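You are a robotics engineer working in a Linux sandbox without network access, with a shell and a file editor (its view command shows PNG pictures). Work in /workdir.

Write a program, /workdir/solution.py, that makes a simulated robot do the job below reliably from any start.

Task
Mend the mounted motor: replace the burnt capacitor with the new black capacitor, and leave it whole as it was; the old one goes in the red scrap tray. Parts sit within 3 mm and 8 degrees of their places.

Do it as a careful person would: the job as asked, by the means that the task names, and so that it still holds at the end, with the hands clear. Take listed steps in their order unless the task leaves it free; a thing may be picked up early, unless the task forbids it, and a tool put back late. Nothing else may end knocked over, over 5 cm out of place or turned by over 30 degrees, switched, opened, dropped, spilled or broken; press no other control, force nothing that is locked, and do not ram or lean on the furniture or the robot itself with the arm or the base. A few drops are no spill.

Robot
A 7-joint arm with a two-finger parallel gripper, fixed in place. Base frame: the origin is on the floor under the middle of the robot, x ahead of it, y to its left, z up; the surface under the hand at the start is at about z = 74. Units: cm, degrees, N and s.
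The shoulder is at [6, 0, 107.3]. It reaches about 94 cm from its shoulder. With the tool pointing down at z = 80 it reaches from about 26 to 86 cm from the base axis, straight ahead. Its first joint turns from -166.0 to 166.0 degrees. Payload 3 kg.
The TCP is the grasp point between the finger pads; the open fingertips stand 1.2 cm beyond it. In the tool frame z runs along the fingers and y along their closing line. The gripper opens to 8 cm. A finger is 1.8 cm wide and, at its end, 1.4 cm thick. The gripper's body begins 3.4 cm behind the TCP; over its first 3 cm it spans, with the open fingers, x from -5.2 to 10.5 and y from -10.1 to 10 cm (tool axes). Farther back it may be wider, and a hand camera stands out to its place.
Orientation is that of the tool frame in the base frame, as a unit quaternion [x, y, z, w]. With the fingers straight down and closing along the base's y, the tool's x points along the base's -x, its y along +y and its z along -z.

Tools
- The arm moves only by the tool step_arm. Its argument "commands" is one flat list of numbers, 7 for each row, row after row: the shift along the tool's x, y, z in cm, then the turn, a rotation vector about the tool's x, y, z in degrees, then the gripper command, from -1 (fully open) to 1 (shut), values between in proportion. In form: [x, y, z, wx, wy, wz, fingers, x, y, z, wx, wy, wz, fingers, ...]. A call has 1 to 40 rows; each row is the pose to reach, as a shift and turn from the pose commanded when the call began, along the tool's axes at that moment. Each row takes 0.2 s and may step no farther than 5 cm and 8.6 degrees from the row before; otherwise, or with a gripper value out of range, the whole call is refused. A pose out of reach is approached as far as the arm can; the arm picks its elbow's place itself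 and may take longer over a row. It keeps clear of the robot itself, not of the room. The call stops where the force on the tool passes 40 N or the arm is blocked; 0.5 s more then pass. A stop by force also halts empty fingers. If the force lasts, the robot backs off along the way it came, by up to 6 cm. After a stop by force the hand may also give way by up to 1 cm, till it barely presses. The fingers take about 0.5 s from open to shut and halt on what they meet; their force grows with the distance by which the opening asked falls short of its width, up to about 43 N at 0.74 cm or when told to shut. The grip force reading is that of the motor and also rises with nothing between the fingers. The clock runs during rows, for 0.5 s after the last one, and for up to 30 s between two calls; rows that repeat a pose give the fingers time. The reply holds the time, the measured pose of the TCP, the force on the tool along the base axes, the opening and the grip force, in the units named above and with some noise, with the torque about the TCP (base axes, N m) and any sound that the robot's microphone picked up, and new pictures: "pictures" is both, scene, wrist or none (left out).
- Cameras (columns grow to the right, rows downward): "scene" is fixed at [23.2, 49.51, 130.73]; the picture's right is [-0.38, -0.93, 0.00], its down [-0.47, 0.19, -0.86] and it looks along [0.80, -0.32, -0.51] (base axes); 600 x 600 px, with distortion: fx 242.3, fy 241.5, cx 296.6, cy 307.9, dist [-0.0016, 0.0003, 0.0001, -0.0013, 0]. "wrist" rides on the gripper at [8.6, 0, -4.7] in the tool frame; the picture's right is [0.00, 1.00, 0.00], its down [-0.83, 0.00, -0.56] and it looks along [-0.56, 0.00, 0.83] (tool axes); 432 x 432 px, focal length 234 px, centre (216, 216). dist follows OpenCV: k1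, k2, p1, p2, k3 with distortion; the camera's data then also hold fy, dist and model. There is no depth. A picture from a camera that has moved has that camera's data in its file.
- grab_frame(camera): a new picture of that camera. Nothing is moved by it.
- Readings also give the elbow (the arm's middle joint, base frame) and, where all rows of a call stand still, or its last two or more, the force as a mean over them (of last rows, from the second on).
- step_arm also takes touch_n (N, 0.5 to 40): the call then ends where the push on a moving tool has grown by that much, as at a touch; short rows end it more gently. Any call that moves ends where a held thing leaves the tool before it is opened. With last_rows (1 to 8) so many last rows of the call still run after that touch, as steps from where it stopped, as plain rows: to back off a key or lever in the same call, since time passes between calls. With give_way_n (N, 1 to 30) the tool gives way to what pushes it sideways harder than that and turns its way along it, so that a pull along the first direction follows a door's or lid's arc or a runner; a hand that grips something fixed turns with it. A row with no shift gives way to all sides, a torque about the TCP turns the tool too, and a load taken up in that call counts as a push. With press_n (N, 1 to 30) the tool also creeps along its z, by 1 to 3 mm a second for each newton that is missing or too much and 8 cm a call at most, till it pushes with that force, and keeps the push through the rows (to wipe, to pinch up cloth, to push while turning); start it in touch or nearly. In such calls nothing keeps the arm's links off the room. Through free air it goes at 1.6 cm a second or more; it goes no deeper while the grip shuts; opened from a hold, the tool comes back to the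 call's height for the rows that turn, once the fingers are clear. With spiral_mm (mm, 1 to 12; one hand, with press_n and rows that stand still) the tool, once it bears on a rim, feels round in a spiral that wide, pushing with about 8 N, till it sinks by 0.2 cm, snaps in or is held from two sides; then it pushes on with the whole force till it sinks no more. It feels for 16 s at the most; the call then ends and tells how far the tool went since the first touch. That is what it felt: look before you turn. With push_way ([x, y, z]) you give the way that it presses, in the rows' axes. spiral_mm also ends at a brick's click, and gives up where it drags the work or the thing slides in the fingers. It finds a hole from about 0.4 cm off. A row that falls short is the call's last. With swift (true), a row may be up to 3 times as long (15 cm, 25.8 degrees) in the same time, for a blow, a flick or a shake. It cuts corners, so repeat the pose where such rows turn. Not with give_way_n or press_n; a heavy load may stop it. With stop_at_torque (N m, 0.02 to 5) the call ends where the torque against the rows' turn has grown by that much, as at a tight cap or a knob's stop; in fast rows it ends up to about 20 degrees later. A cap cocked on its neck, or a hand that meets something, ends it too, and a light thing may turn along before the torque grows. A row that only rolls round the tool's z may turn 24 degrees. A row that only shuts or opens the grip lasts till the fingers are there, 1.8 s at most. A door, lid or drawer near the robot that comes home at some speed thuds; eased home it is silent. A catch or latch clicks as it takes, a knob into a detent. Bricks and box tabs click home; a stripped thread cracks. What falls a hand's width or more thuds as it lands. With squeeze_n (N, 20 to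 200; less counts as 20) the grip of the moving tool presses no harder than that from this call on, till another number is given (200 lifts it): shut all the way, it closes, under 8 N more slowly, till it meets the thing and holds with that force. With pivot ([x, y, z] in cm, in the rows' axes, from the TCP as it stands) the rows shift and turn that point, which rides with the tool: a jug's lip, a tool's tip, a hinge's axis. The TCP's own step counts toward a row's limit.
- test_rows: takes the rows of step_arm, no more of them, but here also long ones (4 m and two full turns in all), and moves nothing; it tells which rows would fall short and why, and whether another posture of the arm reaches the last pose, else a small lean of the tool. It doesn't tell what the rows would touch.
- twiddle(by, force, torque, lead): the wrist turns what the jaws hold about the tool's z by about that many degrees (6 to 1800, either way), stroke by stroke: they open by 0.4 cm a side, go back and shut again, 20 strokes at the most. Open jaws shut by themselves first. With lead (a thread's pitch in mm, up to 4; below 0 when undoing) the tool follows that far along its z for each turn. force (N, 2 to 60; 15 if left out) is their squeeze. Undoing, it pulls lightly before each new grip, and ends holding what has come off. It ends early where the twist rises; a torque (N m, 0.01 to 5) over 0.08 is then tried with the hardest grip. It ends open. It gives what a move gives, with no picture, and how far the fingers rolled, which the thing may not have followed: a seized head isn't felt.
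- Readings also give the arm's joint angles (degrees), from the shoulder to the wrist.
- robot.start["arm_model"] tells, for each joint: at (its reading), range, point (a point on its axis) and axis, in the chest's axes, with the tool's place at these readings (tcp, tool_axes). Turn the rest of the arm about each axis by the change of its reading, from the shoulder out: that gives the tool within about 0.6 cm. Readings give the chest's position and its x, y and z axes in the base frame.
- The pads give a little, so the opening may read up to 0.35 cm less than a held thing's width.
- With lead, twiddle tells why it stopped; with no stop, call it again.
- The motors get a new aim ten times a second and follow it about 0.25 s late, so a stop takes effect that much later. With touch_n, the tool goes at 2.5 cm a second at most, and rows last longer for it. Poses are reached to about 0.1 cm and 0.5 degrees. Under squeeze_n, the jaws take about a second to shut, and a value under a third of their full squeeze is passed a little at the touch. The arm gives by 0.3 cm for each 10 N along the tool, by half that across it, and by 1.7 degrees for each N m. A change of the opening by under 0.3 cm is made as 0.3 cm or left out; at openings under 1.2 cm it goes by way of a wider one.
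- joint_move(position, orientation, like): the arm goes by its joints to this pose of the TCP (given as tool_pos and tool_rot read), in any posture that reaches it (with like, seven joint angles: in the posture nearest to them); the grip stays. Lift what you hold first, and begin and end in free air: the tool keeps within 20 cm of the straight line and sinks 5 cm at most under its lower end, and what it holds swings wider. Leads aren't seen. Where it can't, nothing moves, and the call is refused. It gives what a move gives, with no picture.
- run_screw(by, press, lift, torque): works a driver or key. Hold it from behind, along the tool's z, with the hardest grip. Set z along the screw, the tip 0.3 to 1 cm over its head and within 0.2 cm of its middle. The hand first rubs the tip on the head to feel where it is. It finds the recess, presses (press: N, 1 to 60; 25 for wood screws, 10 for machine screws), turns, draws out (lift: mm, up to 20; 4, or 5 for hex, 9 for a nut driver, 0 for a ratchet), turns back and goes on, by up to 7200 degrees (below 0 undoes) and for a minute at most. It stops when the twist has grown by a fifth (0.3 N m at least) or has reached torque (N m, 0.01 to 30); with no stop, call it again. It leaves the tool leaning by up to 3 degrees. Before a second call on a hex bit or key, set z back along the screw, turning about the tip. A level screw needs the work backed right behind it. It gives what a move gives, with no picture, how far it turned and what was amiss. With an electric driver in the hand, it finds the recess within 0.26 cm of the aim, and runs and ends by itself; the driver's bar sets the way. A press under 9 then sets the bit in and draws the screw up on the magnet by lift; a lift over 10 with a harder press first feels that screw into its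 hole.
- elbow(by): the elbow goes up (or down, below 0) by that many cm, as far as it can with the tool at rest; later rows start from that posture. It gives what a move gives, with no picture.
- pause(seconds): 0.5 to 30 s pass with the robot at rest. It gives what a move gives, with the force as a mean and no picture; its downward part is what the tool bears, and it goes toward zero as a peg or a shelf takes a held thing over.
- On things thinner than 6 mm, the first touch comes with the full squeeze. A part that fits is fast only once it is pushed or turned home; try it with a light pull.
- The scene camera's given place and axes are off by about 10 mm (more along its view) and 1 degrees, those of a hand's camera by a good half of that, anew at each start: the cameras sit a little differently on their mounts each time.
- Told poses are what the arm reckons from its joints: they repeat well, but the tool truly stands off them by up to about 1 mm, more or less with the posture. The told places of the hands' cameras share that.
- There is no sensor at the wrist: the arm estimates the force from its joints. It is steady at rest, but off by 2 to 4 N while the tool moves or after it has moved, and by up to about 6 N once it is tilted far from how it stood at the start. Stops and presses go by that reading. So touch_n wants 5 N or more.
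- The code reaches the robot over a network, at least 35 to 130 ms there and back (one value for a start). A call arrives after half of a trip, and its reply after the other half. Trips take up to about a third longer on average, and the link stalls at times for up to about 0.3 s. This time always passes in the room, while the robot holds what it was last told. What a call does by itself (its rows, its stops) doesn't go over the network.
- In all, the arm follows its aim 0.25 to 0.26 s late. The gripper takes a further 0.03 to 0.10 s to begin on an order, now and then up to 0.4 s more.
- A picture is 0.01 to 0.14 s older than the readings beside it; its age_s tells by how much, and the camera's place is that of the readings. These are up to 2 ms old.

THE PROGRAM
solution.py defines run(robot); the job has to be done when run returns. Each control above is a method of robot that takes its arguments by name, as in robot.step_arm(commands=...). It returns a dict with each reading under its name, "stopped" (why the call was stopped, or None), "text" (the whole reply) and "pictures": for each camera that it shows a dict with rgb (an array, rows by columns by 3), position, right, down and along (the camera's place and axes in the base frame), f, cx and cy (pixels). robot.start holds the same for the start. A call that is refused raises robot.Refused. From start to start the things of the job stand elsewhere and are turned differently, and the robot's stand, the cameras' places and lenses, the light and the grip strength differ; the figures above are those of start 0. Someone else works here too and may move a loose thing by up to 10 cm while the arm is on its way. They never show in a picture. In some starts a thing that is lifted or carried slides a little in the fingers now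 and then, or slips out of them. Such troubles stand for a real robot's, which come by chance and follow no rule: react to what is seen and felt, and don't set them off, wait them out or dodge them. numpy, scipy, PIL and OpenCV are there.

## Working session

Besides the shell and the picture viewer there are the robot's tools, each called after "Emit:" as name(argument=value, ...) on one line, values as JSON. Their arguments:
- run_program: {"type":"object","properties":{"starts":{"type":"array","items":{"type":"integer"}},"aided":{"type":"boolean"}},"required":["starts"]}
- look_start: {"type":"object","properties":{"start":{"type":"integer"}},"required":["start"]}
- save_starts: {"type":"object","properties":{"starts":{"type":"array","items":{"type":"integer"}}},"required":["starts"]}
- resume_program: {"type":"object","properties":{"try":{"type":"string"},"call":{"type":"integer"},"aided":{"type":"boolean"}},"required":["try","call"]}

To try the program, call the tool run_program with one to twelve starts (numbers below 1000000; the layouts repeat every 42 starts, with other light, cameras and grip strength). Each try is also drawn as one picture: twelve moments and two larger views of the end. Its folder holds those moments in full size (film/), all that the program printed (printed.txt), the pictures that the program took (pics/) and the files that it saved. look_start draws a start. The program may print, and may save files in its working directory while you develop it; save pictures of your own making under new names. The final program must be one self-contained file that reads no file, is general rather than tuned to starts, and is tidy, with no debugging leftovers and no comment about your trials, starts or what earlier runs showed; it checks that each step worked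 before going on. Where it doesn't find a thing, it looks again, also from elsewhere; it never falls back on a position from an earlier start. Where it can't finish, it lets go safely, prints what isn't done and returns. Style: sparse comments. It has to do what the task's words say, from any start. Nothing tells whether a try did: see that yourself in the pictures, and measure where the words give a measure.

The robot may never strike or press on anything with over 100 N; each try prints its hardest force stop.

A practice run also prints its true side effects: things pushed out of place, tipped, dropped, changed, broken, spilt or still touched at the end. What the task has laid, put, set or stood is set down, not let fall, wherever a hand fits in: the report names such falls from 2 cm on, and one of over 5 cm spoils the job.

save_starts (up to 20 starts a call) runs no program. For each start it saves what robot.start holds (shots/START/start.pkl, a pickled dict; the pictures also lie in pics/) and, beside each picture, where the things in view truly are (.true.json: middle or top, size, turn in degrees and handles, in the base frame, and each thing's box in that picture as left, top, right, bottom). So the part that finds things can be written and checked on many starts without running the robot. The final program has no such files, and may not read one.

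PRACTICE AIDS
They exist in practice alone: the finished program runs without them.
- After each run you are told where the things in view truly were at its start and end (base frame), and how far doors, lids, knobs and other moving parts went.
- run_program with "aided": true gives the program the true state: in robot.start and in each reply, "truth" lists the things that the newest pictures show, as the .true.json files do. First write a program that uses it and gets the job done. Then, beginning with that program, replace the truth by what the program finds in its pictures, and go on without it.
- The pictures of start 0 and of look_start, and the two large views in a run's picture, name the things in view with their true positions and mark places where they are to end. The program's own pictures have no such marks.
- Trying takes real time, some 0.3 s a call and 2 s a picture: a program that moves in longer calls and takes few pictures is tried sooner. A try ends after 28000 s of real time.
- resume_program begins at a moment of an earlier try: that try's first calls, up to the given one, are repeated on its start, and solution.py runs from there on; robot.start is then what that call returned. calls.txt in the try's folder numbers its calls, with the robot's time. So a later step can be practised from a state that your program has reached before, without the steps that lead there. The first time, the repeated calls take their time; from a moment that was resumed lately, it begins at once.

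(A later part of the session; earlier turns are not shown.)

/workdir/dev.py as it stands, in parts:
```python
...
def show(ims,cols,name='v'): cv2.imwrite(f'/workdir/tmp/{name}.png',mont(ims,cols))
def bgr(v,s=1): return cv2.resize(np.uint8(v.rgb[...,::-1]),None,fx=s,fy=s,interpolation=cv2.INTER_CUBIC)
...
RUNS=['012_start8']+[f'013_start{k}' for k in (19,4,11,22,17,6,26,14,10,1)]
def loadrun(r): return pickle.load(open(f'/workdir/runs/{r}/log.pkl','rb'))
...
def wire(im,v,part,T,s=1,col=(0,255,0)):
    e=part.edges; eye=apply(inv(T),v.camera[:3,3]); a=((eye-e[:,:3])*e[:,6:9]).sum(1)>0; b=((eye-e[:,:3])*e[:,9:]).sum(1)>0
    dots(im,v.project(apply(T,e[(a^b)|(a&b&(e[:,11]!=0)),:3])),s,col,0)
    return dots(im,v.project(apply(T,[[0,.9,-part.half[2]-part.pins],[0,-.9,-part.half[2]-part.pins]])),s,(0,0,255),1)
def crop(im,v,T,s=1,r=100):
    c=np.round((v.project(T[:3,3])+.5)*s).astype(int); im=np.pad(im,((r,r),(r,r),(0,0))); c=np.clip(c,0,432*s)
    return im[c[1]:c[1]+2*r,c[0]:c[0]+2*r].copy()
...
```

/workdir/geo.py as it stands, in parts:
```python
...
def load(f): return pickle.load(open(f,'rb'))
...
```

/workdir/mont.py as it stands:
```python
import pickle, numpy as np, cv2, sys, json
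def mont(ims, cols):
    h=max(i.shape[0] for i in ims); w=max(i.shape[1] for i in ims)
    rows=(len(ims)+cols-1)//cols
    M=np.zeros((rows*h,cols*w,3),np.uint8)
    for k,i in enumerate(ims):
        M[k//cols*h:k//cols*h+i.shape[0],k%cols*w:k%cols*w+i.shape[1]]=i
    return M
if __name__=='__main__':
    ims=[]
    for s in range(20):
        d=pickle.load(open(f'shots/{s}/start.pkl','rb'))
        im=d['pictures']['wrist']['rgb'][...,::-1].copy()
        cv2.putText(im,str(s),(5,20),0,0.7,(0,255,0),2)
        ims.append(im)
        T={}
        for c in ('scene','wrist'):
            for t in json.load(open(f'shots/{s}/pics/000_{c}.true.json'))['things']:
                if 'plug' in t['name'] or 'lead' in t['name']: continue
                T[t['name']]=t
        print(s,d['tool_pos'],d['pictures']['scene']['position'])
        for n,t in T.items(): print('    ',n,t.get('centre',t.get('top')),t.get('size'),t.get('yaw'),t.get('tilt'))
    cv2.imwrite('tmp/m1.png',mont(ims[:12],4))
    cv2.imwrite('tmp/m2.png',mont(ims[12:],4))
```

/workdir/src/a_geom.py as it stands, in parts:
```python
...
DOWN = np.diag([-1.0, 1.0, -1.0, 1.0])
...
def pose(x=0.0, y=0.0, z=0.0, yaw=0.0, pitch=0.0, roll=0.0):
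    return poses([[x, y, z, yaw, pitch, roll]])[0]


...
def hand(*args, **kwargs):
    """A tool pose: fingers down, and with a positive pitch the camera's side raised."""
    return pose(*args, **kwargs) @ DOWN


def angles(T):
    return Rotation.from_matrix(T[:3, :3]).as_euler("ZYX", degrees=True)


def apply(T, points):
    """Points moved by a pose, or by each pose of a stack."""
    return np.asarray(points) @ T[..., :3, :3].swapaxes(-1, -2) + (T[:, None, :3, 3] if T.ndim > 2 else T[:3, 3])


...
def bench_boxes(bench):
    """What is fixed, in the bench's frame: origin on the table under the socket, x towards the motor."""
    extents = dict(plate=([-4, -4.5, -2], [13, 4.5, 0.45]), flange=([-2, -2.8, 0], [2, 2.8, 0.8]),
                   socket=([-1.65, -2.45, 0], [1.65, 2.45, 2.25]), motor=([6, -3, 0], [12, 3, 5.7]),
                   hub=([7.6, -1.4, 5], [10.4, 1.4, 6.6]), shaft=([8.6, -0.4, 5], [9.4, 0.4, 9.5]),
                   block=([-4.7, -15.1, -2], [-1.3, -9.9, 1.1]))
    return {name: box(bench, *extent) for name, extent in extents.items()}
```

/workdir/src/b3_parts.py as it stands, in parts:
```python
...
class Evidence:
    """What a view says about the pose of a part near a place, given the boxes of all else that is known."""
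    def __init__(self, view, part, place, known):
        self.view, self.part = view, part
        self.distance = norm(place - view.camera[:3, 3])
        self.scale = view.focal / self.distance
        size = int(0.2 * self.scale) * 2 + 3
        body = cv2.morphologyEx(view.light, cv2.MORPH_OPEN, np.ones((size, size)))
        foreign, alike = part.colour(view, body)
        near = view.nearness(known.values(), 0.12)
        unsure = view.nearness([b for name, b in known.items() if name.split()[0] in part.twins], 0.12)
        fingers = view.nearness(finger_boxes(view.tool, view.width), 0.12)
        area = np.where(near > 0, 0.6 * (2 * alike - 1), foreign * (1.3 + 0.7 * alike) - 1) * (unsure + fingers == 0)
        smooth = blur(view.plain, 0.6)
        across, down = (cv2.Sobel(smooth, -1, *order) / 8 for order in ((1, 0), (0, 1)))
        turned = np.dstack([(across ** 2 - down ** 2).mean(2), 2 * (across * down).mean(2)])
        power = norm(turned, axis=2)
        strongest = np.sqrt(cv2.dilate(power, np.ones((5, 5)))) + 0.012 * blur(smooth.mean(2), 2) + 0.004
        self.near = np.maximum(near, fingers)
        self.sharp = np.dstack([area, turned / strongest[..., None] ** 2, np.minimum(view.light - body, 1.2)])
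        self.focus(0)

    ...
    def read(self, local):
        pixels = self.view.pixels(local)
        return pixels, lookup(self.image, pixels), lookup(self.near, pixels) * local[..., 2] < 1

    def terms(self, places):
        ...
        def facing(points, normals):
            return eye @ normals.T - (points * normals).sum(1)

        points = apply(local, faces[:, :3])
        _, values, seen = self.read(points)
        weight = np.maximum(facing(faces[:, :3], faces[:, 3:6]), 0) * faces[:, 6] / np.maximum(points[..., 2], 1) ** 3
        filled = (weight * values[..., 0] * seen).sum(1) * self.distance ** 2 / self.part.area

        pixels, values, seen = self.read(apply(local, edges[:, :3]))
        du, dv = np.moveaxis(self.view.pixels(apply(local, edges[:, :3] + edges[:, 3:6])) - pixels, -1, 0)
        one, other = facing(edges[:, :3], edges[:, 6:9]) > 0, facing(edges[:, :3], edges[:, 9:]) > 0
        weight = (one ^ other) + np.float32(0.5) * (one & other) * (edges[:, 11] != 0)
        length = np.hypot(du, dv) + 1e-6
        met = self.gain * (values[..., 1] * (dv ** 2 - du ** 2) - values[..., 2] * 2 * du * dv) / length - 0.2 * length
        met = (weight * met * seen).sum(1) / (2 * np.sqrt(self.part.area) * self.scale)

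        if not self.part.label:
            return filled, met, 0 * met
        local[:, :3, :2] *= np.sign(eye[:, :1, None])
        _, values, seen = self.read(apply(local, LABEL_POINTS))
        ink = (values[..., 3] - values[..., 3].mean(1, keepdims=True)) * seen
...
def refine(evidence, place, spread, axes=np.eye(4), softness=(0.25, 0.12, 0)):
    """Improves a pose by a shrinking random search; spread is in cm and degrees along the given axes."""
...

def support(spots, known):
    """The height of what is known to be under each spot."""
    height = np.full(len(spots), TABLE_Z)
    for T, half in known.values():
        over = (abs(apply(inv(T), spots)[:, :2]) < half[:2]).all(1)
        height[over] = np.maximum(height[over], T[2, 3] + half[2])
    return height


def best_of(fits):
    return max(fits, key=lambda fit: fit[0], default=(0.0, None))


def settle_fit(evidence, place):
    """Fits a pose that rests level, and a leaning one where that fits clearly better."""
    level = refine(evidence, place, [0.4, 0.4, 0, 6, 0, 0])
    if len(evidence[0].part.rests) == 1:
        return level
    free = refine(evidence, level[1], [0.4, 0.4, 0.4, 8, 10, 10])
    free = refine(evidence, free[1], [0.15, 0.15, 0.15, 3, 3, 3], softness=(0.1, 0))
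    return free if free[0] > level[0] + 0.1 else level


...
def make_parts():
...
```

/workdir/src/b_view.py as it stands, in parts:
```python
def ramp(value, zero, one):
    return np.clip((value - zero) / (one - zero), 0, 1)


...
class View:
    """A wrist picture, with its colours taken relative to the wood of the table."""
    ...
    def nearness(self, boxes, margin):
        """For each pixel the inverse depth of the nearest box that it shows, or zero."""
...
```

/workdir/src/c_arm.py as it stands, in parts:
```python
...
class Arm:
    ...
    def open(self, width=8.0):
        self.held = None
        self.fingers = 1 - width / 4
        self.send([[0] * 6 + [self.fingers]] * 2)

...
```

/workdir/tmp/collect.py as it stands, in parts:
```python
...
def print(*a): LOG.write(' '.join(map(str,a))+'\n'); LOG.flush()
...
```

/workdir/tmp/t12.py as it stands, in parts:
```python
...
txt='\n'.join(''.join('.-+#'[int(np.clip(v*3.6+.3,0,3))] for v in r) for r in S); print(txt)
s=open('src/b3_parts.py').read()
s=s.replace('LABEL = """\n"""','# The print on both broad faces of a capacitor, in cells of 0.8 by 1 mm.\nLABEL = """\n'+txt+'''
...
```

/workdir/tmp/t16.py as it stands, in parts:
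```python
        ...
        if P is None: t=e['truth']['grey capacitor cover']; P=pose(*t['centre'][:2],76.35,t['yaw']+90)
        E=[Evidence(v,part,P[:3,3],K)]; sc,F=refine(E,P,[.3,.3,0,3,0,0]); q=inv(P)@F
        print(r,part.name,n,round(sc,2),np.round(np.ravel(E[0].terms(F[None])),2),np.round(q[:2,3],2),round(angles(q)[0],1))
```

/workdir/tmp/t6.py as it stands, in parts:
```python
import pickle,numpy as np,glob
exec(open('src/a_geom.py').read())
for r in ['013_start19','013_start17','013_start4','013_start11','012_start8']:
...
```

View /workdir/tmp/v.png

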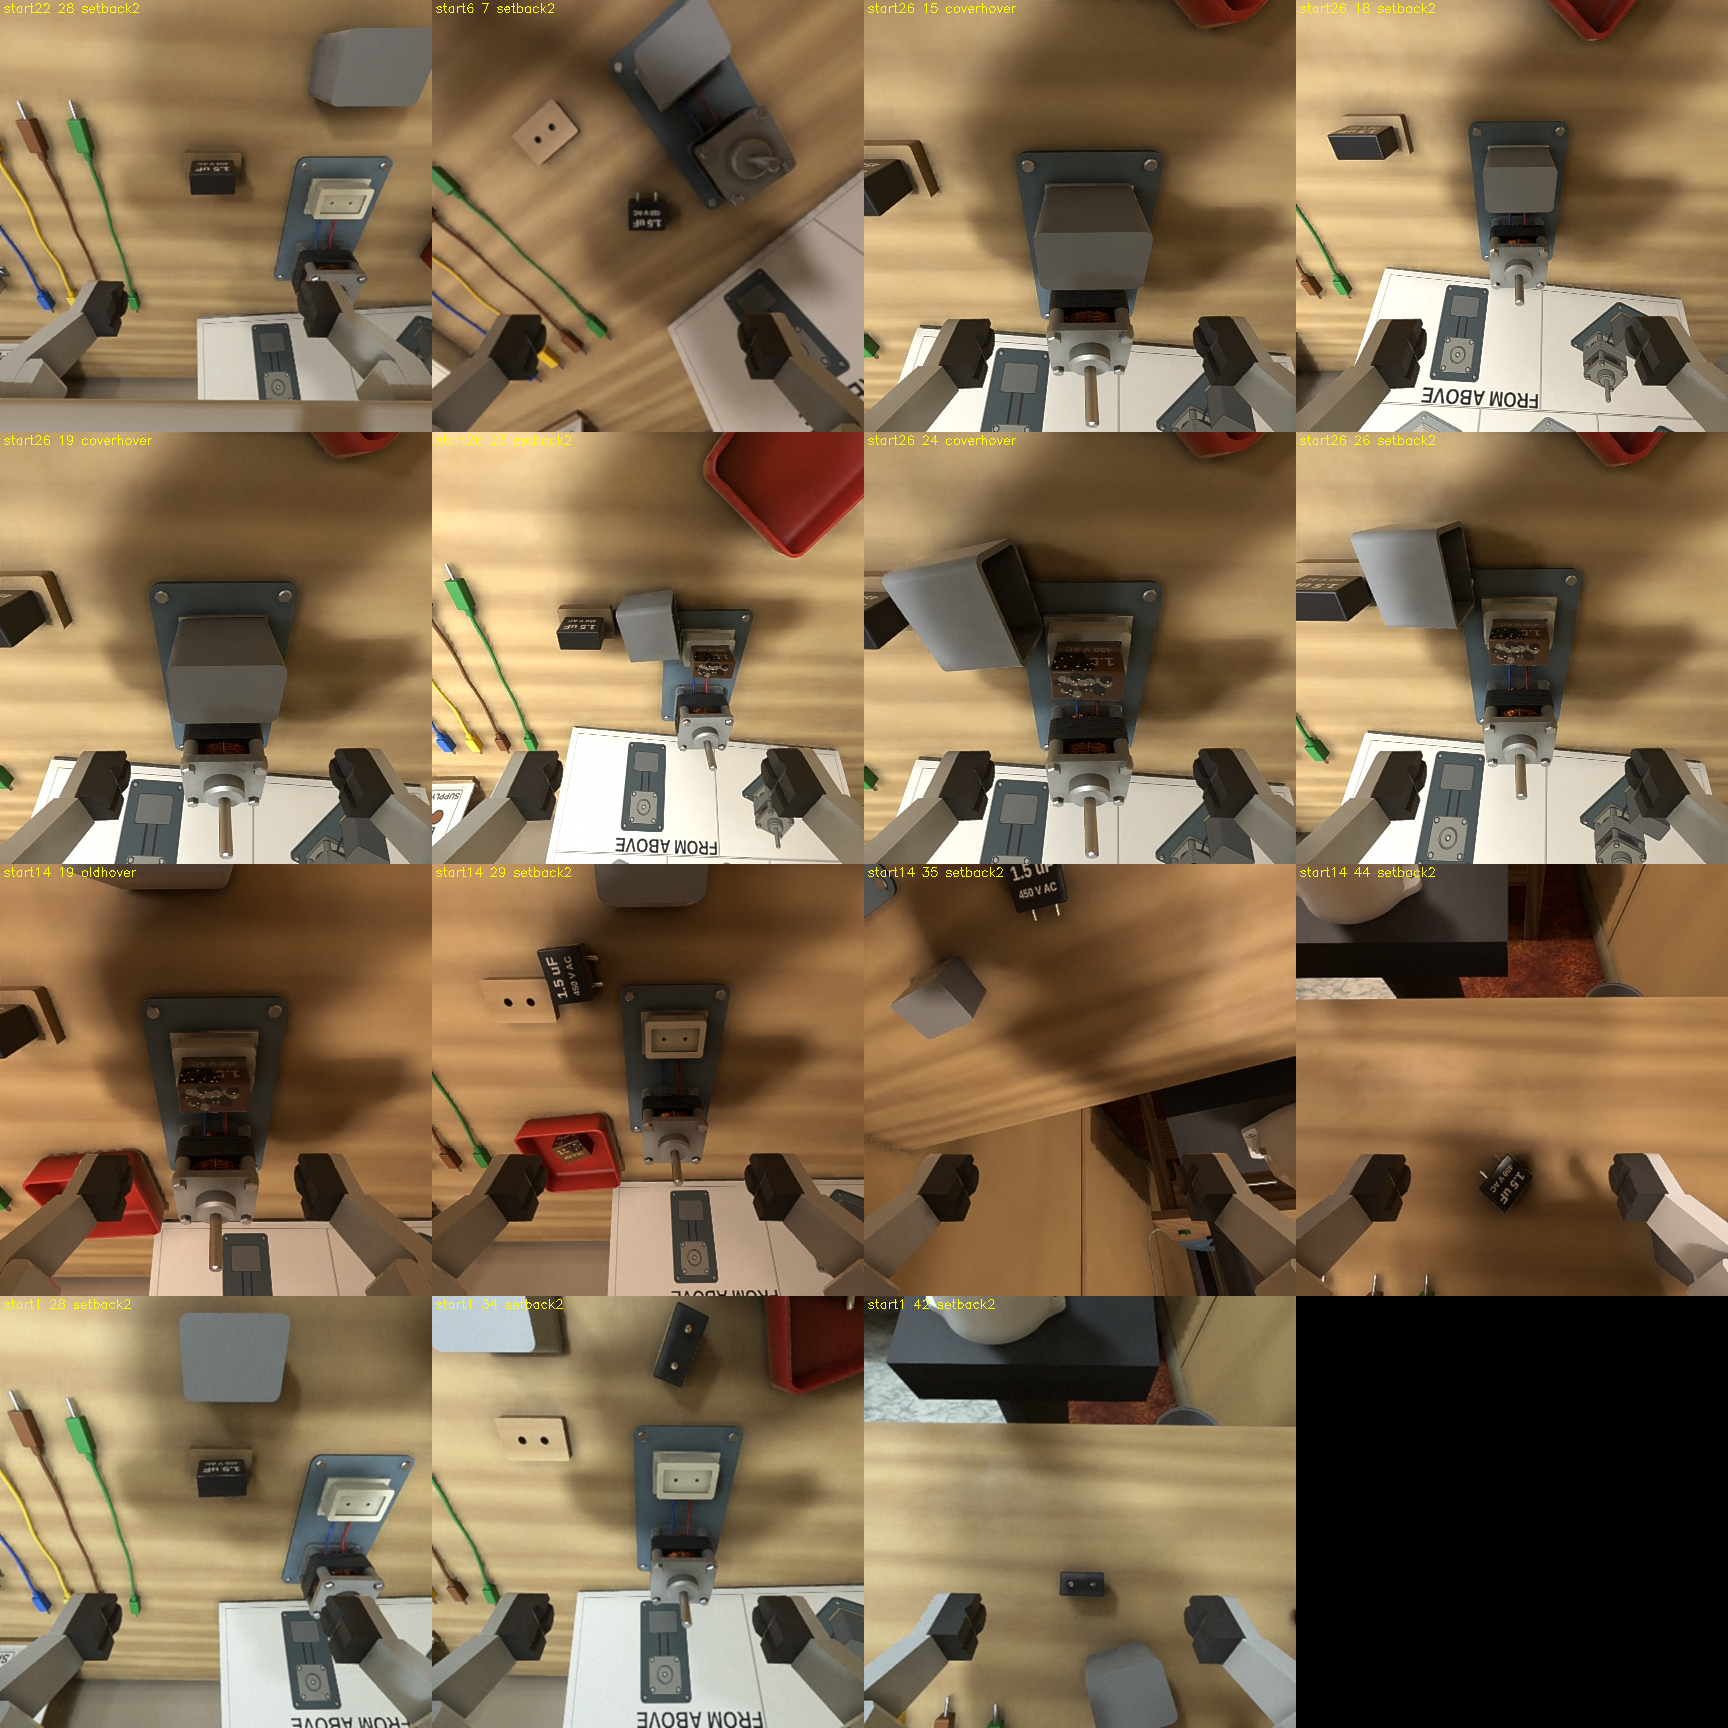

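```bash
cd /workdir; cat > tmp/t18.py <<'E'
exec(open('/workdir/dev.py').read())
cal=pickle.load(open('tmp/cal.pkl','rb')); ims=[]
new,old,cover,tray=make_parts()
def stat(v,mask): return ' '.join('%5.2f/%5.2f/%5.2f'%tuple(np.percentile(c[mask],[15,50,85])) for c in (v.light,v.warm,v.green))
for r in RUNS:
    d=loadrun(r); m,B=cal[r]; L={}
    for e in d['log']: L.setdefault(e['name'],e)
    K=bench_boxes(B)
    for n,part in (('oldhover',old),('newdone',new)):
        if n not in L: continue
        e=L[n]; v=View(e['pic'],e['w'],m); P=B@pose(z=3.4)
        cap=v.nearness([box(P,[-.8,-1.7,-1],[.8,1.7,1.3])],0)>0
        plate=(v.nearness([box(B,[-3.8,-4.3,0],[6,4.3,.4])],0)>0)&(v.nearness([b for k,b in K.items() if k!='plate']+[box(P,-part.half,part.half)],.2)==0)
        print(r[4:].ljust(8),part.name,'cap',stat(v,cap),'| plate',stat(v,plate))
E
python tmp/t18.py | sort -s -k2,2
```

```text
start8   new cap -1.67/-1.45/-0.98 -0.42/-0.29/-0.17 -0.08/-0.06/-0.04 | plate -1.02/-0.73/-0.22 -0.66/-0.62/-0.51 -0.05/-0.04/-0.03
start4   new cap -1.68/-1.33/-0.76 -0.40/-0.29/-0.24 -0.08/-0.06/-0.04 | plate -0.99/-0.74/-0.63 -0.65/-0.62/-0.50 -0.06/-0.04/-0.03
start8   old cap -1.58/-1.19/-0.73 -0.25/ 0.04/ 0.37 -0.08/-0.05/-0.02 | plate -1.01/-0.72/-0.20 -0.66/-0.63/-0.51 -0.05/-0.04/-0.03
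start4   old cap -1.49/-1.07/-0.65 -0.21/ 0.03/ 0.32 -0.07/-0.04/-0.01 | plate -0.96/-0.71/-0.61 -0.65/-0.62/-0.51 -0.05/-0.04/-0.03
start1   old cap -1.51/-1.11/-0.71 -0.21/-0.01/ 0.26 -0.07/-0.04/-0.02 | plate -0.96/-0.80/-0.69 -0.62/-0.59/-0.50 -0.03/-0.02/-0.02
start19  new cap -1.58/-1.40/-0.78 -0.43/-0.30/-0.27 -0.08/-0.06/-0.04 | plate -0.89/-0.75/-0.40 -0.65/-0.60/-0.52 -0.04/-0.03/-0.02
start11  new cap -1.87/-1.40/-0.77 -0.38/-0.30/-0.23 -0.08/-0.07/-0.05 | plate -1.16/-0.85/-0.66 -0.64/-0.59/-0.49 -0.04/-0.04/-0.03
start22  new cap -1.57/-1.32/-0.82 -0.40/-0.31/-0.28 -0.08/-0.07/-0.05 | plate -0.80/-0.65/-0.58 -0.63/-0.61/-0.49 -0.04/-0.04/-0.03
start17  new cap -1.74/-1.39/-0.89 -0.39/-0.30/-0.23 -0.08/-0.06/-0.05 | plate -0.92/-0.74/-0.64 -0.64/-0.62/-0.52 -0.04/-0.04/-0.03
start10  new cap -2.20/-1.45/-1.34 -0.27/-0.24/-0.08 -0.06/-0.04/-0.00 | plate -1.17/-1.08/-0.96 -0.55/-0.50/-0.39 -0.03/-0.02/-0.01
start19  old cap -1.52/-1.09/-0.61 -0.22/ 0.01/ 0.33 -0.07/-0.04/-0.02 | plate -0.87/-0.72/-0.41 -0.65/-0.60/-0.50 -0.04/-0.03/-0.02
start11  old cap -1.56/-1.12/-0.68 -0.20/ 0.07/ 0.34 -0.07/-0.04/-0.01 | plate -1.14/-0.83/-0.63 -0.64/-0.58/-0.48 -0.04/-0.03/-0.02
start22  old cap -1.44/-1.00/-0.59 -0.18/ 0.05/ 0.31 -0.07/-0.05/-0.03 | plate -0.77/-0.60/-0.54 -0.63/-0.60/-0.49 -0.04/-0.03/-0.03
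start17  old cap -1.56/-1.08/-0.68 -0.17/ 0.07/ 0.33 -0.06/-0.04/-0.02 | plate -0.89/-0.72/-0.62 -0.64/-0.62/-0.51 -0.04/-0.03/-0.03
start14  old cap -2.01/-1.38/-1.00 -0.12/ 0.16/ 0.50 -0.07/-0.04/ 0.00 | plate -1.24/-1.15/-1.00 -0.48/-0.39/-0.31 -0.04/-0.02/-0.00
start10  old cap -1.86/-1.34/-0.94 -0.14/ 0.15/ 0.44 -0.06/-0.04/ 0.01 | plate -1.11/-1.02/-0.92 -0.56/-0.52/-0.44 -0.04/-0.02/-0.01
```

```bash
cd /workdir; python - <<'E'
s=open('src/b3_parts.py').read()
s=s.replace('''        area = np.where(near > 0''','''        plate = (near > 0) & (near == view.nearness([known["plate"]], 0.12))
        if plate.any():
            alike = alike * np.where(plate, ramp(view.warm - np.percentile(view.warm[plate], 35), 0.1, 0.22), 1)
        area = np.where(near > 0''')
s=s.replace("self.sharp = np.dstack([area, turned / strongest[..., None] ** 2, np.minimum(view.light - body, 1.2)])","self.sharp = np.float32(np.dstack([area, turned / strongest[..., None] ** 2, np.minimum(view.light - body, 1.2)]))")
open('src/b3_parts.py','w').write(s)
s=open('src/a_geom.py').read()
s=s.replace("[-4, -4.5, -2], [13, 4.5, 0.45]","[-4, -4.5, 0], [13, 4.5, 0.4]").replace("[-4.7, -15.1, -2]","[-4.7, -15.1, 0]")
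open('src/a_geom.py','w').write(s)
E
cat > tmp/t15.py <<'E'
exec(open('/workdir/dev.py').read())
cal=pickle.load(open('tmp/cal.pkl','rb')); ims=[]
new,old,cover,tray=make_parts()
TH=inv(pose(pitch=0))
for part,names,H0 in ((new,('newgrip','newheld','sockhover','sockhover2'),DOWN@pose(z=-.5)),(cover,('coverheld2','coverover','coverover2'),DOWN@pose(z=-.95)),(old,('oldheld','trayhover'),DOWN@pose(z=-.5)),(new,('tiltheld','blockhover','blockhover2'),inv(hand(-.62,0,.6,0,-38)))):
    print(part.name,names)
    for r in RUNS:
        d=loadrun(r); m,B=cal[r]; K=bench_boxes(B); L={}
        for e in d['log']: L.setdefault(e['name'],e)
        s=r[4:].ljust(8)
        for n in names:
            if n not in L: continue
            e=L[n]; v=View(e['pic'],e['w'],m); T=v.tool@H0@pose(.2,0,-.2,0,3); t0=time.time()
            E=[Evidence(v,part,T[:3,3],K)]; sc,F=refine(E,T,[.4,0,.4,0,6,0],v.tool); sc,F=refine(E,F,[.1,0,.1,0,1.5,0],v.tool,(0,0))
            H=inv(v.tool@H0)@F; s+=f' | {sc:.2f} {H[0,3]:5.2f} {H[2,3]:5.2f} {angles(H)[1]:5.1f} tip {apply(H,[0,0,-2.4])[0]:5.2f}'
        print(s)
E
python tmp/t15.py;  python tmp/t16.py | grep -E "start14|start10"
```

```text
new ('newgrip', 'newheld', 'sockhover', 'sockhover2')
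start8   | 2.34  0.03 -0.05  -0.2 tip  0.04 | 2.23 -0.00 -0.04  -0.2 tip  0.01 | 1.70 -0.06  0.02  -1.1 tip -0.02 | 1.83 -0.05  0.00  -0.9 tip -0.01
start19  | 2.24  0.15 -0.11  -1.0 tip  0.19 | 2.30  0.17 -0.13  -0.6 tip  0.19 | 1.63  0.04 -0.01  -1.5 tip  0.10 | 1.72  0.04 -0.01  -1.6 tip  0.10
start4   | 2.29  0.10 -0.00  -0.3 tip  0.11 | 2.38  0.14 -0.02  -0.3 tip  0.15 | 1.65 -0.03  0.11  -1.9 tip  0.05 | 1.66  0.04  0.07  -1.5 tip  0.10
start11  | 2.26  0.13 -0.05  -0.6 tip  0.15 | 2.33  0.13 -0.05  -0.6 tip  0.16 | 1.49 -0.14  0.04   0.4 tip -0.16 | 1.72  0.06 -0.00  -1.3 tip  0.11
start22  | 2.27 -0.03 -0.10  -1.2 tip  0.02 | 2.46  0.06 -0.19   0.1 tip  0.06 | 1.54 -0.02 -0.11  -0.6 tip  0.00 | 1.85 -0.03 -0.10  -0.7 tip  0.00
start17  | 2.29  0.16 -0.12  -0.4 tip  0.18 | 2.24  0.17 -0.13  -0.3 tip  0.18 | 1.50  0.08 -0.05  -1.3 tip  0.14 | 1.69  0.04 -0.02  -1.3 tip  0.09
start6  
start26 
start14  | 2.34  0.07  0.06  -0.4 tip  0.09 | 2.04  0.16 -0.00  -0.0 tip  0.17
start10  | 1.94  0.07 -0.14  -0.7 tip  0.10 | 1.59  0.08 -0.15  -0.7 tip  0.11 | 1.38 -0.04 -0.06  -1.3 tip  0.02 | 1.48  0.03 -0.09  -1.5 tip  0.09
start1   | 2.23  0.16  0.02  -0.8 tip  0.19 | 2.32  0.22 -0.05  -0.6 tip  0.24
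cover ('coverheld2', 'coverover', 'coverover2')
start8   | 0.81 -0.08  0.01  -0.1 tip -0.08 | 0.96 -0.08  0.01  -0.0 tip -0.08 | 0.65 -0.08  0.01  -0.1 tip -0.07
start19  | 0.99  0.08  0.05   0.5 tip  0.06 | 0.93  0.09  0.05   0.5 tip  0.07 | 0.55  0.06  0.06   0.5 tip  0.04
start4   | 1.19  0.12  0.09   0.1 tip  0.12 | 1.20  0.12  0.09   0.2 tip  0.11 | 0.89  0.14  0.09   0.0 tip  0.14
start11  | 0.98 -0.01  0.10  -0.0 tip -0.01 | 0.91 -0.02  0.10  -0.1 tip -0.02 | 0.65  0.04  0.08  -0.2 tip  0.05
start22  | 0.85 -0.04 -0.08   0.7 tip -0.07 | 0.79 -0.07 -0.05   0.4 tip -0.09 | 0.85 -0.06 -0.06   0.5 tip -0.08
start17  | 1.07  0.07  0.02  -0.0 tip  0.07 | 0.95  0.11  1.04  -1.7 tip  0.18 | 0.94  0.08  0.02  -0.2 tip  0.09
start6  
start26 
start14 
start10  | 0.99 -0.07 -0.05   0.2 tip -0.08 | 0.80 -0.08 -0.05   0.1 tip -0.08 | 0.64 -0.08 -0.03  -0.1 tip -0.07
start1  
old ('oldheld', 'trayhover')
start8   | 0.86 -0.13 -0.08   1.3 tip -0.18 | 0.64 -0.13 -0.08   1.3 tip -0.18
start19  | 0.86  0.07 -0.08   0.2 tip  0.07 | 0.63  0.04 -0.07  -1.4 tip  0.10
start4   | 0.75  0.10 -0.04  -0.2 tip  0.11 | 0.55 -0.11  0.08   3.7 tip -0.26
start11  | 0.98 -0.03 -0.01  -0.4 tip -0.01 | 0.20 -0.03 -0.01  -0.4 tip -0.02
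start22  | 0.99  0.06 -0.19  -0.6 tip  0.08 | 0.53 -0.12 -0.07   0.3 tip -0.14
start17  | 0.82  0.01 -0.02   0.3 tip -0.01 | 0.59 -0.09  0.04   2.0 tip -0.17
start6  
start26 
start14  | 0.80  0.03 -0.03   3.0 tip -0.09 | 0.56  0.07 -0.07  -1.1 tip  0.11
start10  | 0.80  0.13 -0.23   0.1 tip  0.13 | 0.72  0.04 -0.15   1.3 tip -0.01
start1   | 0.87  0.11 -0.04  -0.5 tip  0.13 | 0.56 -0.13  0.07   1.6 tip -0.20
new ('tiltheld', 'blockhover', 'blockhover2')
start8   | 2.43 -0.19 -0.30   5.6 tip -0.43 | 2.37 -0.16 -0.29   5.6 tip -0.40 | 2.25 -0.17 -0.29   5.6 tip -0.40
start19  | 2.17 -0.16 -0.05   5.7 tip -0.40 | 2.04 -0.14 -0.05   5.7 tip -0.38 | 2.01 -0.15 -0.05   5.7 tip -0.38
start4   | 2.16 -0.09 -0.09   4.1 tip -0.26 | 2.25  0.03 -0.08   3.8 tip -0.13 | 2.13 -0.01 -0.09   4.0 tip -0.18
start11  | 2.26  0.21 -0.01   2.0 tip  0.13 | 2.26 -0.09 -0.11   2.6 tip -0.21 | 2.03 -0.09 -0.11   2.7 tip -0.20
start22  | 2.42 -0.01 -0.22   7.2 tip -0.32 | 2.14 -0.04 -0.01  -9.2 tip  0.34 | 1.71  0.09 -0.10  -1.9 tip  0.17
start17  | 2.41 -0.12 -0.15   4.7 tip -0.31 | 1.95  0.01 -0.06  -0.7 tip  0.04 | 1.35 -0.44 -0.28  12.7 tip -0.97
start6  
start26  | 2.41 -0.08 -0.02  -0.5 tip -0.05 | 2.01 -0.06 -0.02  -0.6 tip -0.04 | 1.96 -0.05 -0.02  -0.5 tip -0.03
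start14  | 2.42 -0.14 -0.11   5.5 tip -0.37 | 1.91 -0.05 -0.04   0.3 tip -0.06 | 1.63 -0.14 -0.11   5.5 tip -0.37
start10  | 1.81 -0.02 -0.17   4.7 tip -0.21 | 1.59 -0.67 -0.38  16.4 tip -1.34 | 1.63 -0.34 -0.25   6.1 tip -0.59
start1   | 2.53 -0.12 -0.07   3.2 tip -0.25 | 2.25 -0.09 -0.07   3.1 tip -0.23 | 2.14 -0.09 -0.07   3.1 tip -0.22
013_start14 new blockdone 2.18 [0.77 0.97 0.75] [-0.01 -0.05] 0.3
013_start14 new newhover 2.26 [0.79 0.98 0.82] [ 0.01 -0.04] -0.0
013_start14 new sockempty -0.29 [-0.31 -0.16  0.06] [-0.61  0.  ] 1.0
013_start14 new oldhover 1.2 [0.63 0.35 0.48] [-0.03  0.02] -1.0
013_start14 old oldhover 0.43 [0.47 0.11 0.04] [-1.59  0.18] 1.0
013_start14 old sockempty -0.31 [-0.29 -0.16  0.02] [-0.6   0.09] -0.8
013_start14 cover coverhover 0.69 [-0.18  0.8   0.  ] [ 0.04 -0.02] -0.3
013_start14 cover oldhover -0.21 [-0.19 -0.09 -0.  ] [ 0.3 -0. ] 0.3
013_start14 cover parked 1.36 [1.04 0.74 0.  ] [-0.03 -0.  ] -0.1
013_start10 new blockdone 2.31 [0.78 1.03 0.82] [-0.01  0.01] 0.1
013_start10 new newhover 2.39 [0.81 1.07 0.84] [0.01 0.  ] 0.3
013_start10 new newdone 1.55 [0.63 0.38 0.79] [0.   0.03] -0.3
013_start10 new sockempty -0.35 [-0.55 -0.07  0.05] [-0.66 -0.08] 0.1
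013_start10 new oldhover 1.33 [0.63 0.44 0.5 ] [0.03 0.02] 0.4
013_start10 old oldhover 1.02 [0.53 0.45 0.25] [0.03 0.03] 0.7
013_start10 old sockempty -0.36 [-0.53 -0.07  0.03] [-0.67 -0.07] 0.1
013_start10 old newdone 1.14 [0.62 0.37 0.39] [0.   0.04] 0.1
013_start10 cover coverhover 0.85 [-0.01  0.86  0.  ] [0.05 0.01] -0.5
013_start10 cover done 0.84 [-0.05  0.87  0.  ] [0.01 0.02] 0.0
013_start10 cover oldhover -0.28 [-0.16 -0.18 -0.  ] [ 0.37 -0.15] -8.8
013_start10 cover newdone -0.24 [-0.16 -0.15 -0.  ] [ 0.38 -0.02] -12.5
013_start10 cover parked 1.33 [1.09 0.68 0.  ] [-0.02  0.09] -0.0
```

```bash
cd /workdir; python - <<'E'
s=open('src/b3_parts.py').read()
s=s.replace('''            alike = alike * np.where(plate, ramp(view.warm - np.percentile(view.warm[plate], 35), 0.1, 0.22), 1)
''','''            warmer, lighter = (c - np.percentile(c[plate], 35) for c in (view.warm, view.light))
            alike = alike * np.where(plate, np.maximum(ramp(warmer, 0.1, 0.22), ramp(lighter, 0.1, 0.3)), 1)
''')
s=s.replace('''        one, other = facing(edges[:, :3], edges[:, 6:9]) > 0, facing(edges[:, :3], edges[:, 9:]) > 0
        weight = (one ^ other) + np.float32(0.5) * (one & other) * (edges[:, 11] != 0)
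''','''        one, other = facing(edges[:, :3], edges[:, 6:9]), facing(edges[:, :3], edges[:, 9:])
        weight = (one * other < 0) + 0.5 * ramp(np.minimum(one, other), 0.05 * self.distance, 0.25 * self.distance) * (edges[:, 11] != 0)
''')
s=s.replace('''def support(''','''def best_of(fits):
    return max(fits, key=lambda fit: fit[0], default=(0.0, None))


def track(evidence, place, spread, axes=np.eye(4)):
    """Fits a pose that is thought to be known; it is taken to have shifted only where that fits clearly better."""
    slight = np.array(spread) / 4
    stayed = refine(evidence, place, slight, axes, (0.05, 0))
    shifted = refine(evidence, refine(evidence, place, spread, axes)[1], slight, axes, (0, 0))
    return shifted if shifted[0] > stayed[0] + 0.08 else stayed


def support(''')
a=s.rindex('def best_of('); b=s.index('def settle_fit(')
s=s[:a]+s[b:]
open('src/b3_parts.py','w').write(s)
s=open('tmp/t15.py').read()
s=s.replace("sc,F=refine(E,T,[.4,0,.4,0,6,0],v.tool); sc,F=refine(E,F,[.1,0,.1,0,1.5,0],v.tool,(0,0))","sc,F=track(E,T,[.4,0,.4,0,6,0],v.tool)").replace("@pose(.2,0,-.2,0,3)","")
s=s.replace("tip {apply(H,[0,0,-2.4])[0]:5.2f}'","tip {apply(H,[0,0,-2.4])[0]:5.2f}'\n            if 'tiltheld' in names: t=e['truth']['new black capacitor']; s+=f\" T{t['tilt']} {np.round(apply(inv(v.tool@H0),t['centre'])+[0,0,.45],1)[::2]}\"; ims.append(crop(wire(wire(bgr(v,2),v,part,F,2),v,part,T,2,(255,0,255)),v,F,2,150))")
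s+="show(ims[:18],6)\n"
open('tmp/t15.py','w').write(s)
s=open('tmp/t16.py').read().replace("refine(E,P,[.3,.3,0,3,0,0])","track(E,P,[.4,.4,0,5,0,0])"); open('tmp/t16.py','w').write(s)
E
python tmp/t15.py;  python tmp/t16.py | grep -E "start14|start10"
```

```text
new ('newgrip', 'newheld', 'sockhover', 'sockhover2')
start8   | 2.27  0.03 -0.05  -0.3 tip  0.04 | 2.18 -0.00 -0.04  -0.2 tip  0.01 | 1.67 -0.07  0.02  -1.1 tip -0.03 | 1.80 -0.05  0.01  -0.9 tip -0.01
start19  | 2.18  0.13 -0.09  -1.2 tip  0.18 | 2.24  0.16 -0.12  -1.0 tip  0.20 | 1.59  0.04 -0.01  -1.6 tip  0.10 | 1.69  0.04 -0.01  -1.5 tip  0.10
start4   | 2.22  0.04  0.02  -0.1 tip  0.04 | 2.32  0.14 -0.02  -0.3 tip  0.15 | 1.63 -0.03  0.11  -1.9 tip  0.05 | 1.62  0.02  0.08  -1.6 tip  0.09
start11  | 2.19  0.11 -0.05  -0.5 tip  0.13 | 2.28  0.13 -0.05  -0.6 tip  0.15 | 1.47 -0.14  0.04   0.4 tip -0.16 | 1.67  0.03  0.01  -1.1 tip  0.08
start22  | 2.22 -0.03 -0.11  -1.1 tip  0.02 | 2.40  0.08 -0.20  -0.0 tip  0.08 | 1.52 -0.02 -0.11  -0.6 tip  0.01 | 1.82 -0.03 -0.10  -0.7 tip  0.00
start17  | 2.24  0.16 -0.12  -0.4 tip  0.18 | 2.19  0.17 -0.13  -0.3 tip  0.18 | 1.48  0.09 -0.05  -1.3 tip  0.14 | 1.67  0.04 -0.02  -1.3 tip  0.09
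start6  
start26 
start14  | 2.28  0.05  0.07  -0.4 tip  0.07 | 1.99  0.16  0.00  -0.0 tip  0.16
start10  | 1.89  0.07 -0.14  -0.7 tip  0.10 | 1.49 -0.01 -0.10  -0.4 tip  0.01 | 1.36 -0.05 -0.06  -1.3 tip  0.01 | 1.43 -0.01 -0.07  -1.5 tip  0.05
start1   | 2.15  0.15  0.03  -1.2 tip  0.19 | 2.26  0.21 -0.05  -0.6 tip  0.24
cover ('coverheld2', 'coverover', 'coverover2')
start8   | 0.77 -0.08  0.01  -0.1 tip -0.08 | 0.92 -0.08  0.01  -0.0 tip -0.07 | 0.63 -0.08  0.01  -0.1 tip -0.07
start19  | 0.96  0.08  0.05   0.5 tip  0.06 | 0.90  0.09  0.05   0.4 tip  0.07 | 0.54  0.06  0.06   0.5 tip  0.04
start4   | 1.15  0.12  0.09   0.1 tip  0.12 | 1.16  0.12  0.09   0.2 tip  0.11 | 0.87  0.14  0.09   0.0 tip  0.14
start11  | 0.94 -0.01  0.10  -0.0 tip -0.01 | 0.88 -0.02  0.10  -0.1 tip -0.02 | 0.66  0.04  0.08  -0.2 tip  0.05
start22  | 0.83 -0.04 -0.08   0.6 tip -0.07 | 0.77 -0.07 -0.05   0.4 tip -0.09 | 0.83 -0.06 -0.06   0.4 tip -0.08
start17  | 1.04  0.07  0.02  -0.0 tip  0.07 | 1.13  0.07  0.02  -0.0 tip  0.07 | 0.91  0.08  0.02  -0.2 tip  0.09
start6  
start26 
start14 
start10  | 0.96 -0.07 -0.05   0.2 tip -0.08 | 0.78 -0.08 -0.04   0.1 tip -0.08 | 0.62 -0.08 -0.03  -0.1 tip -0.08
start1  
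old ('oldheld', 'trayhover')
start8   | 0.84 -0.12 -0.08   1.3 tip -0.18 | 0.64 -0.13 -0.08   1.3 tip -0.19
start19  | 0.80  0.03 -0.04  -0.2 tip  0.04 | 0.62  0.04 -0.07  -1.6 tip  0.11
start4   | 0.69 -0.02  0.06  -1.2 tip  0.03 | 0.55 -0.11  0.07   3.7 tip -0.26
start11  | 0.97 -0.03 -0.01  -0.5 tip -0.01 | 0.23 -0.04 -0.01  -0.4 tip -0.02
start22  | 0.96  0.06 -0.19  -0.6 tip  0.09 | 0.53 -0.12 -0.07   0.2 tip -0.12
start17  | 0.80  0.00 -0.01  -0.2 tip  0.01 | 0.59 -0.09  0.04   2.0 tip -0.18
start6  
start26 
start14  | 0.70 -0.03 -0.02  -1.6 tip  0.04 | 0.52  0.03 -0.05  -0.4 tip  0.05
start10  | 0.77  0.12 -0.22  -0.0 tip  0.12 | 0.70  0.04 -0.15   1.2 tip -0.02
start1   | 0.81 -0.02  0.02  -0.4 tip -0.00 | 0.56 -0.13  0.07   1.6 tip -0.20
new ('tiltheld', 'blockhover', 'blockhover2')
start8   | 2.27 -0.07 -0.19  -2.2 tip  0.02 T90 [-0.  -0.2] | 2.24 -0.06 -0.18  -2.4 tip  0.04 T0 [ 0.  -0.1] | 2.11 -0.11 -0.24   1.5 tip -0.17 T0 [ 0.1 -0.1]
start19  | 2.01 -0.03  0.07  -2.6 tip  0.07 T90 [0. 0.] | 1.91 -0.02  0.05  -1.3 tip  0.03 T0 [ 0.1 -0. ] | 1.86 -0.02  0.08  -3.8 tip  0.14 T0 [ 0. -0.]
start4   | 2.10 -0.03 -0.03  -0.1 tip -0.02 T90 [-0.  -0.2] | 2.11  0.01 -0.02  -0.7 tip  0.04 T0 [-0.1 -0. ] | 2.03  0.00 -0.01  -1.7 tip  0.07 T0 [-0.1 -0.1]
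start11  | 2.32 -0.03 -0.06  -0.8 tip -0.00 T90 [ 0. -0.] | 2.06 -0.10 -0.11   2.5 tip -0.20 T0 [ 0.1 -0. ] | 1.84 -0.09 -0.10   2.4 tip -0.19 T0 [ 0.1 -0.1]
start22  | 2.32  0.02 -0.13  -0.6 tip  0.04 T90 [ 0.  -0.1] | 1.98  0.04 -0.11  -2.2 tip  0.13 T0 [ 0.1 -0. ] | 1.69  0.09 -0.10  -1.7 tip  0.16 T0 [0.2 0. ]
start17  | 2.32 -0.03 -0.05  -2.2 tip  0.06 T90 [-0.1 -0.1] | 1.93  0.01 -0.07  -0.6 tip  0.03 T0 [-0. -0.] | 1.73  0.00 -0.08   0.0 tip  0.00 T0 [-0.1 -0. ]
start6  
start26  | 2.27 -0.02 -0.00   0.2 tip -0.03 T90 [ 0.  -0.1] | 1.84 -0.02 -0.01  -0.1 tip -0.02 T0 [-0.  -0.1] | 1.80 -0.02 -0.01  -0.1 tip -0.02 T0 [-0. -0.]
start14  | 2.33 -0.08 -0.06   1.8 tip -0.16 T90 [-0.1  0. ] | 1.88 -0.05 -0.04   0.4 tip -0.07 T1 [-0.  -0.1] | 1.60 -0.06 -0.04   0.7 tip -0.08 T1 [-0.  -0.1]
start10  | 1.64  0.03 -0.14   2.2 tip -0.06 T90 [ 0.  -0.1] | 1.80  0.10 -0.06  -2.9 tip  0.22 T2 [-0.  -0.1] | 1.68  0.10 -0.06  -3.1 tip  0.23 T2 [-0. -0.]
start1   | 2.39 -0.06 -0.03   0.2 tip -0.07 T90 [-0.  -0.1] | 2.11 -0.07 -0.04   1.5 tip -0.13 T0 [-0.1 -0.1] | 1.99 -0.06 -0.04   1.0 tip -0.10 T1 [-0.1 -0.1]
013_start14 new blockdone 2.18 [0.77 0.97 0.75] [-0.01 -0.05] 0.3
013_start14 new newhover 2.26 [0.79 0.97 0.81] [ 0.01 -0.04] 0.0
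013_start14 new sockempty -0.25 [-0.19  0.02 -0.16] [0.06 0.06] -0.0
013_start14 new oldhover 1.21 [0.64 0.35 0.48] [-0.03  0.02] -1.1
013_start14 old oldhover 0.89 [0.51 0.35 0.24] [-0.03  0.02] -1.0
013_start14 old sockempty -0.18 [-0.22  0.03 -0.08] [0.07 0.09] -0.0
013_start14 cover coverhover 0.99 [0.23 0.85 0.  ] [ 0.05 -0.  ] -0.3
013_start14 cover oldhover -0.19 [-0.15 -0.1  -0.  ] [-0.13  0.17] 1.6
013_start14 cover parked 1.36 [1.04 0.74 0.  ] [-0.03 -0.  ] -0.2
013_start10 new blockdone 2.31 [0.78 1.03 0.82] [-0.01  0.01] 0.1
013_start10 new newhover 2.39 [0.81 1.07 0.84] [0.01 0.  ] 0.3
013_start10 new newdone 1.55 [0.63 0.38 0.79] [0.   0.04] -0.3
013_start10 new sockempty -0.32 [-0.4   0.05 -0.13] [-0.01 -0.09] 0.5
013_start10 new oldhover 1.33 [0.63 0.45 0.5 ] [0.03 0.02] 0.7
013_start10 old oldhover 1.03 [0.53 0.47 0.23] [0.04 0.02] 0.7
013_start10 old sockempty -0.24 [-0.37  0.05 -0.06] [-0.   -0.09] 0.5
013_start10 old newdone 1.15 [0.63 0.39 0.39] [0.01 0.03] -0.7
013_start10 cover coverhover 1.03 [0.24 0.89 0.  ] [0.07 0.01] 0.1
013_start10 cover done 1.02 [0.24 0.87 0.  ] [0.01 0.02] 0.0
013_start10 cover oldhover -0.09 [-0.18  0.02  0.  ] [-0.08 -0.01] 0.1
013_start10 cover newdone -0.13 [-0.19 -0.02 -0.  ] [-0.09  0.04] 0.5
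013_start10 cover parked 1.34 [1.09 0.68 0.  ] [-0.02  0.1 ] 0.1
```

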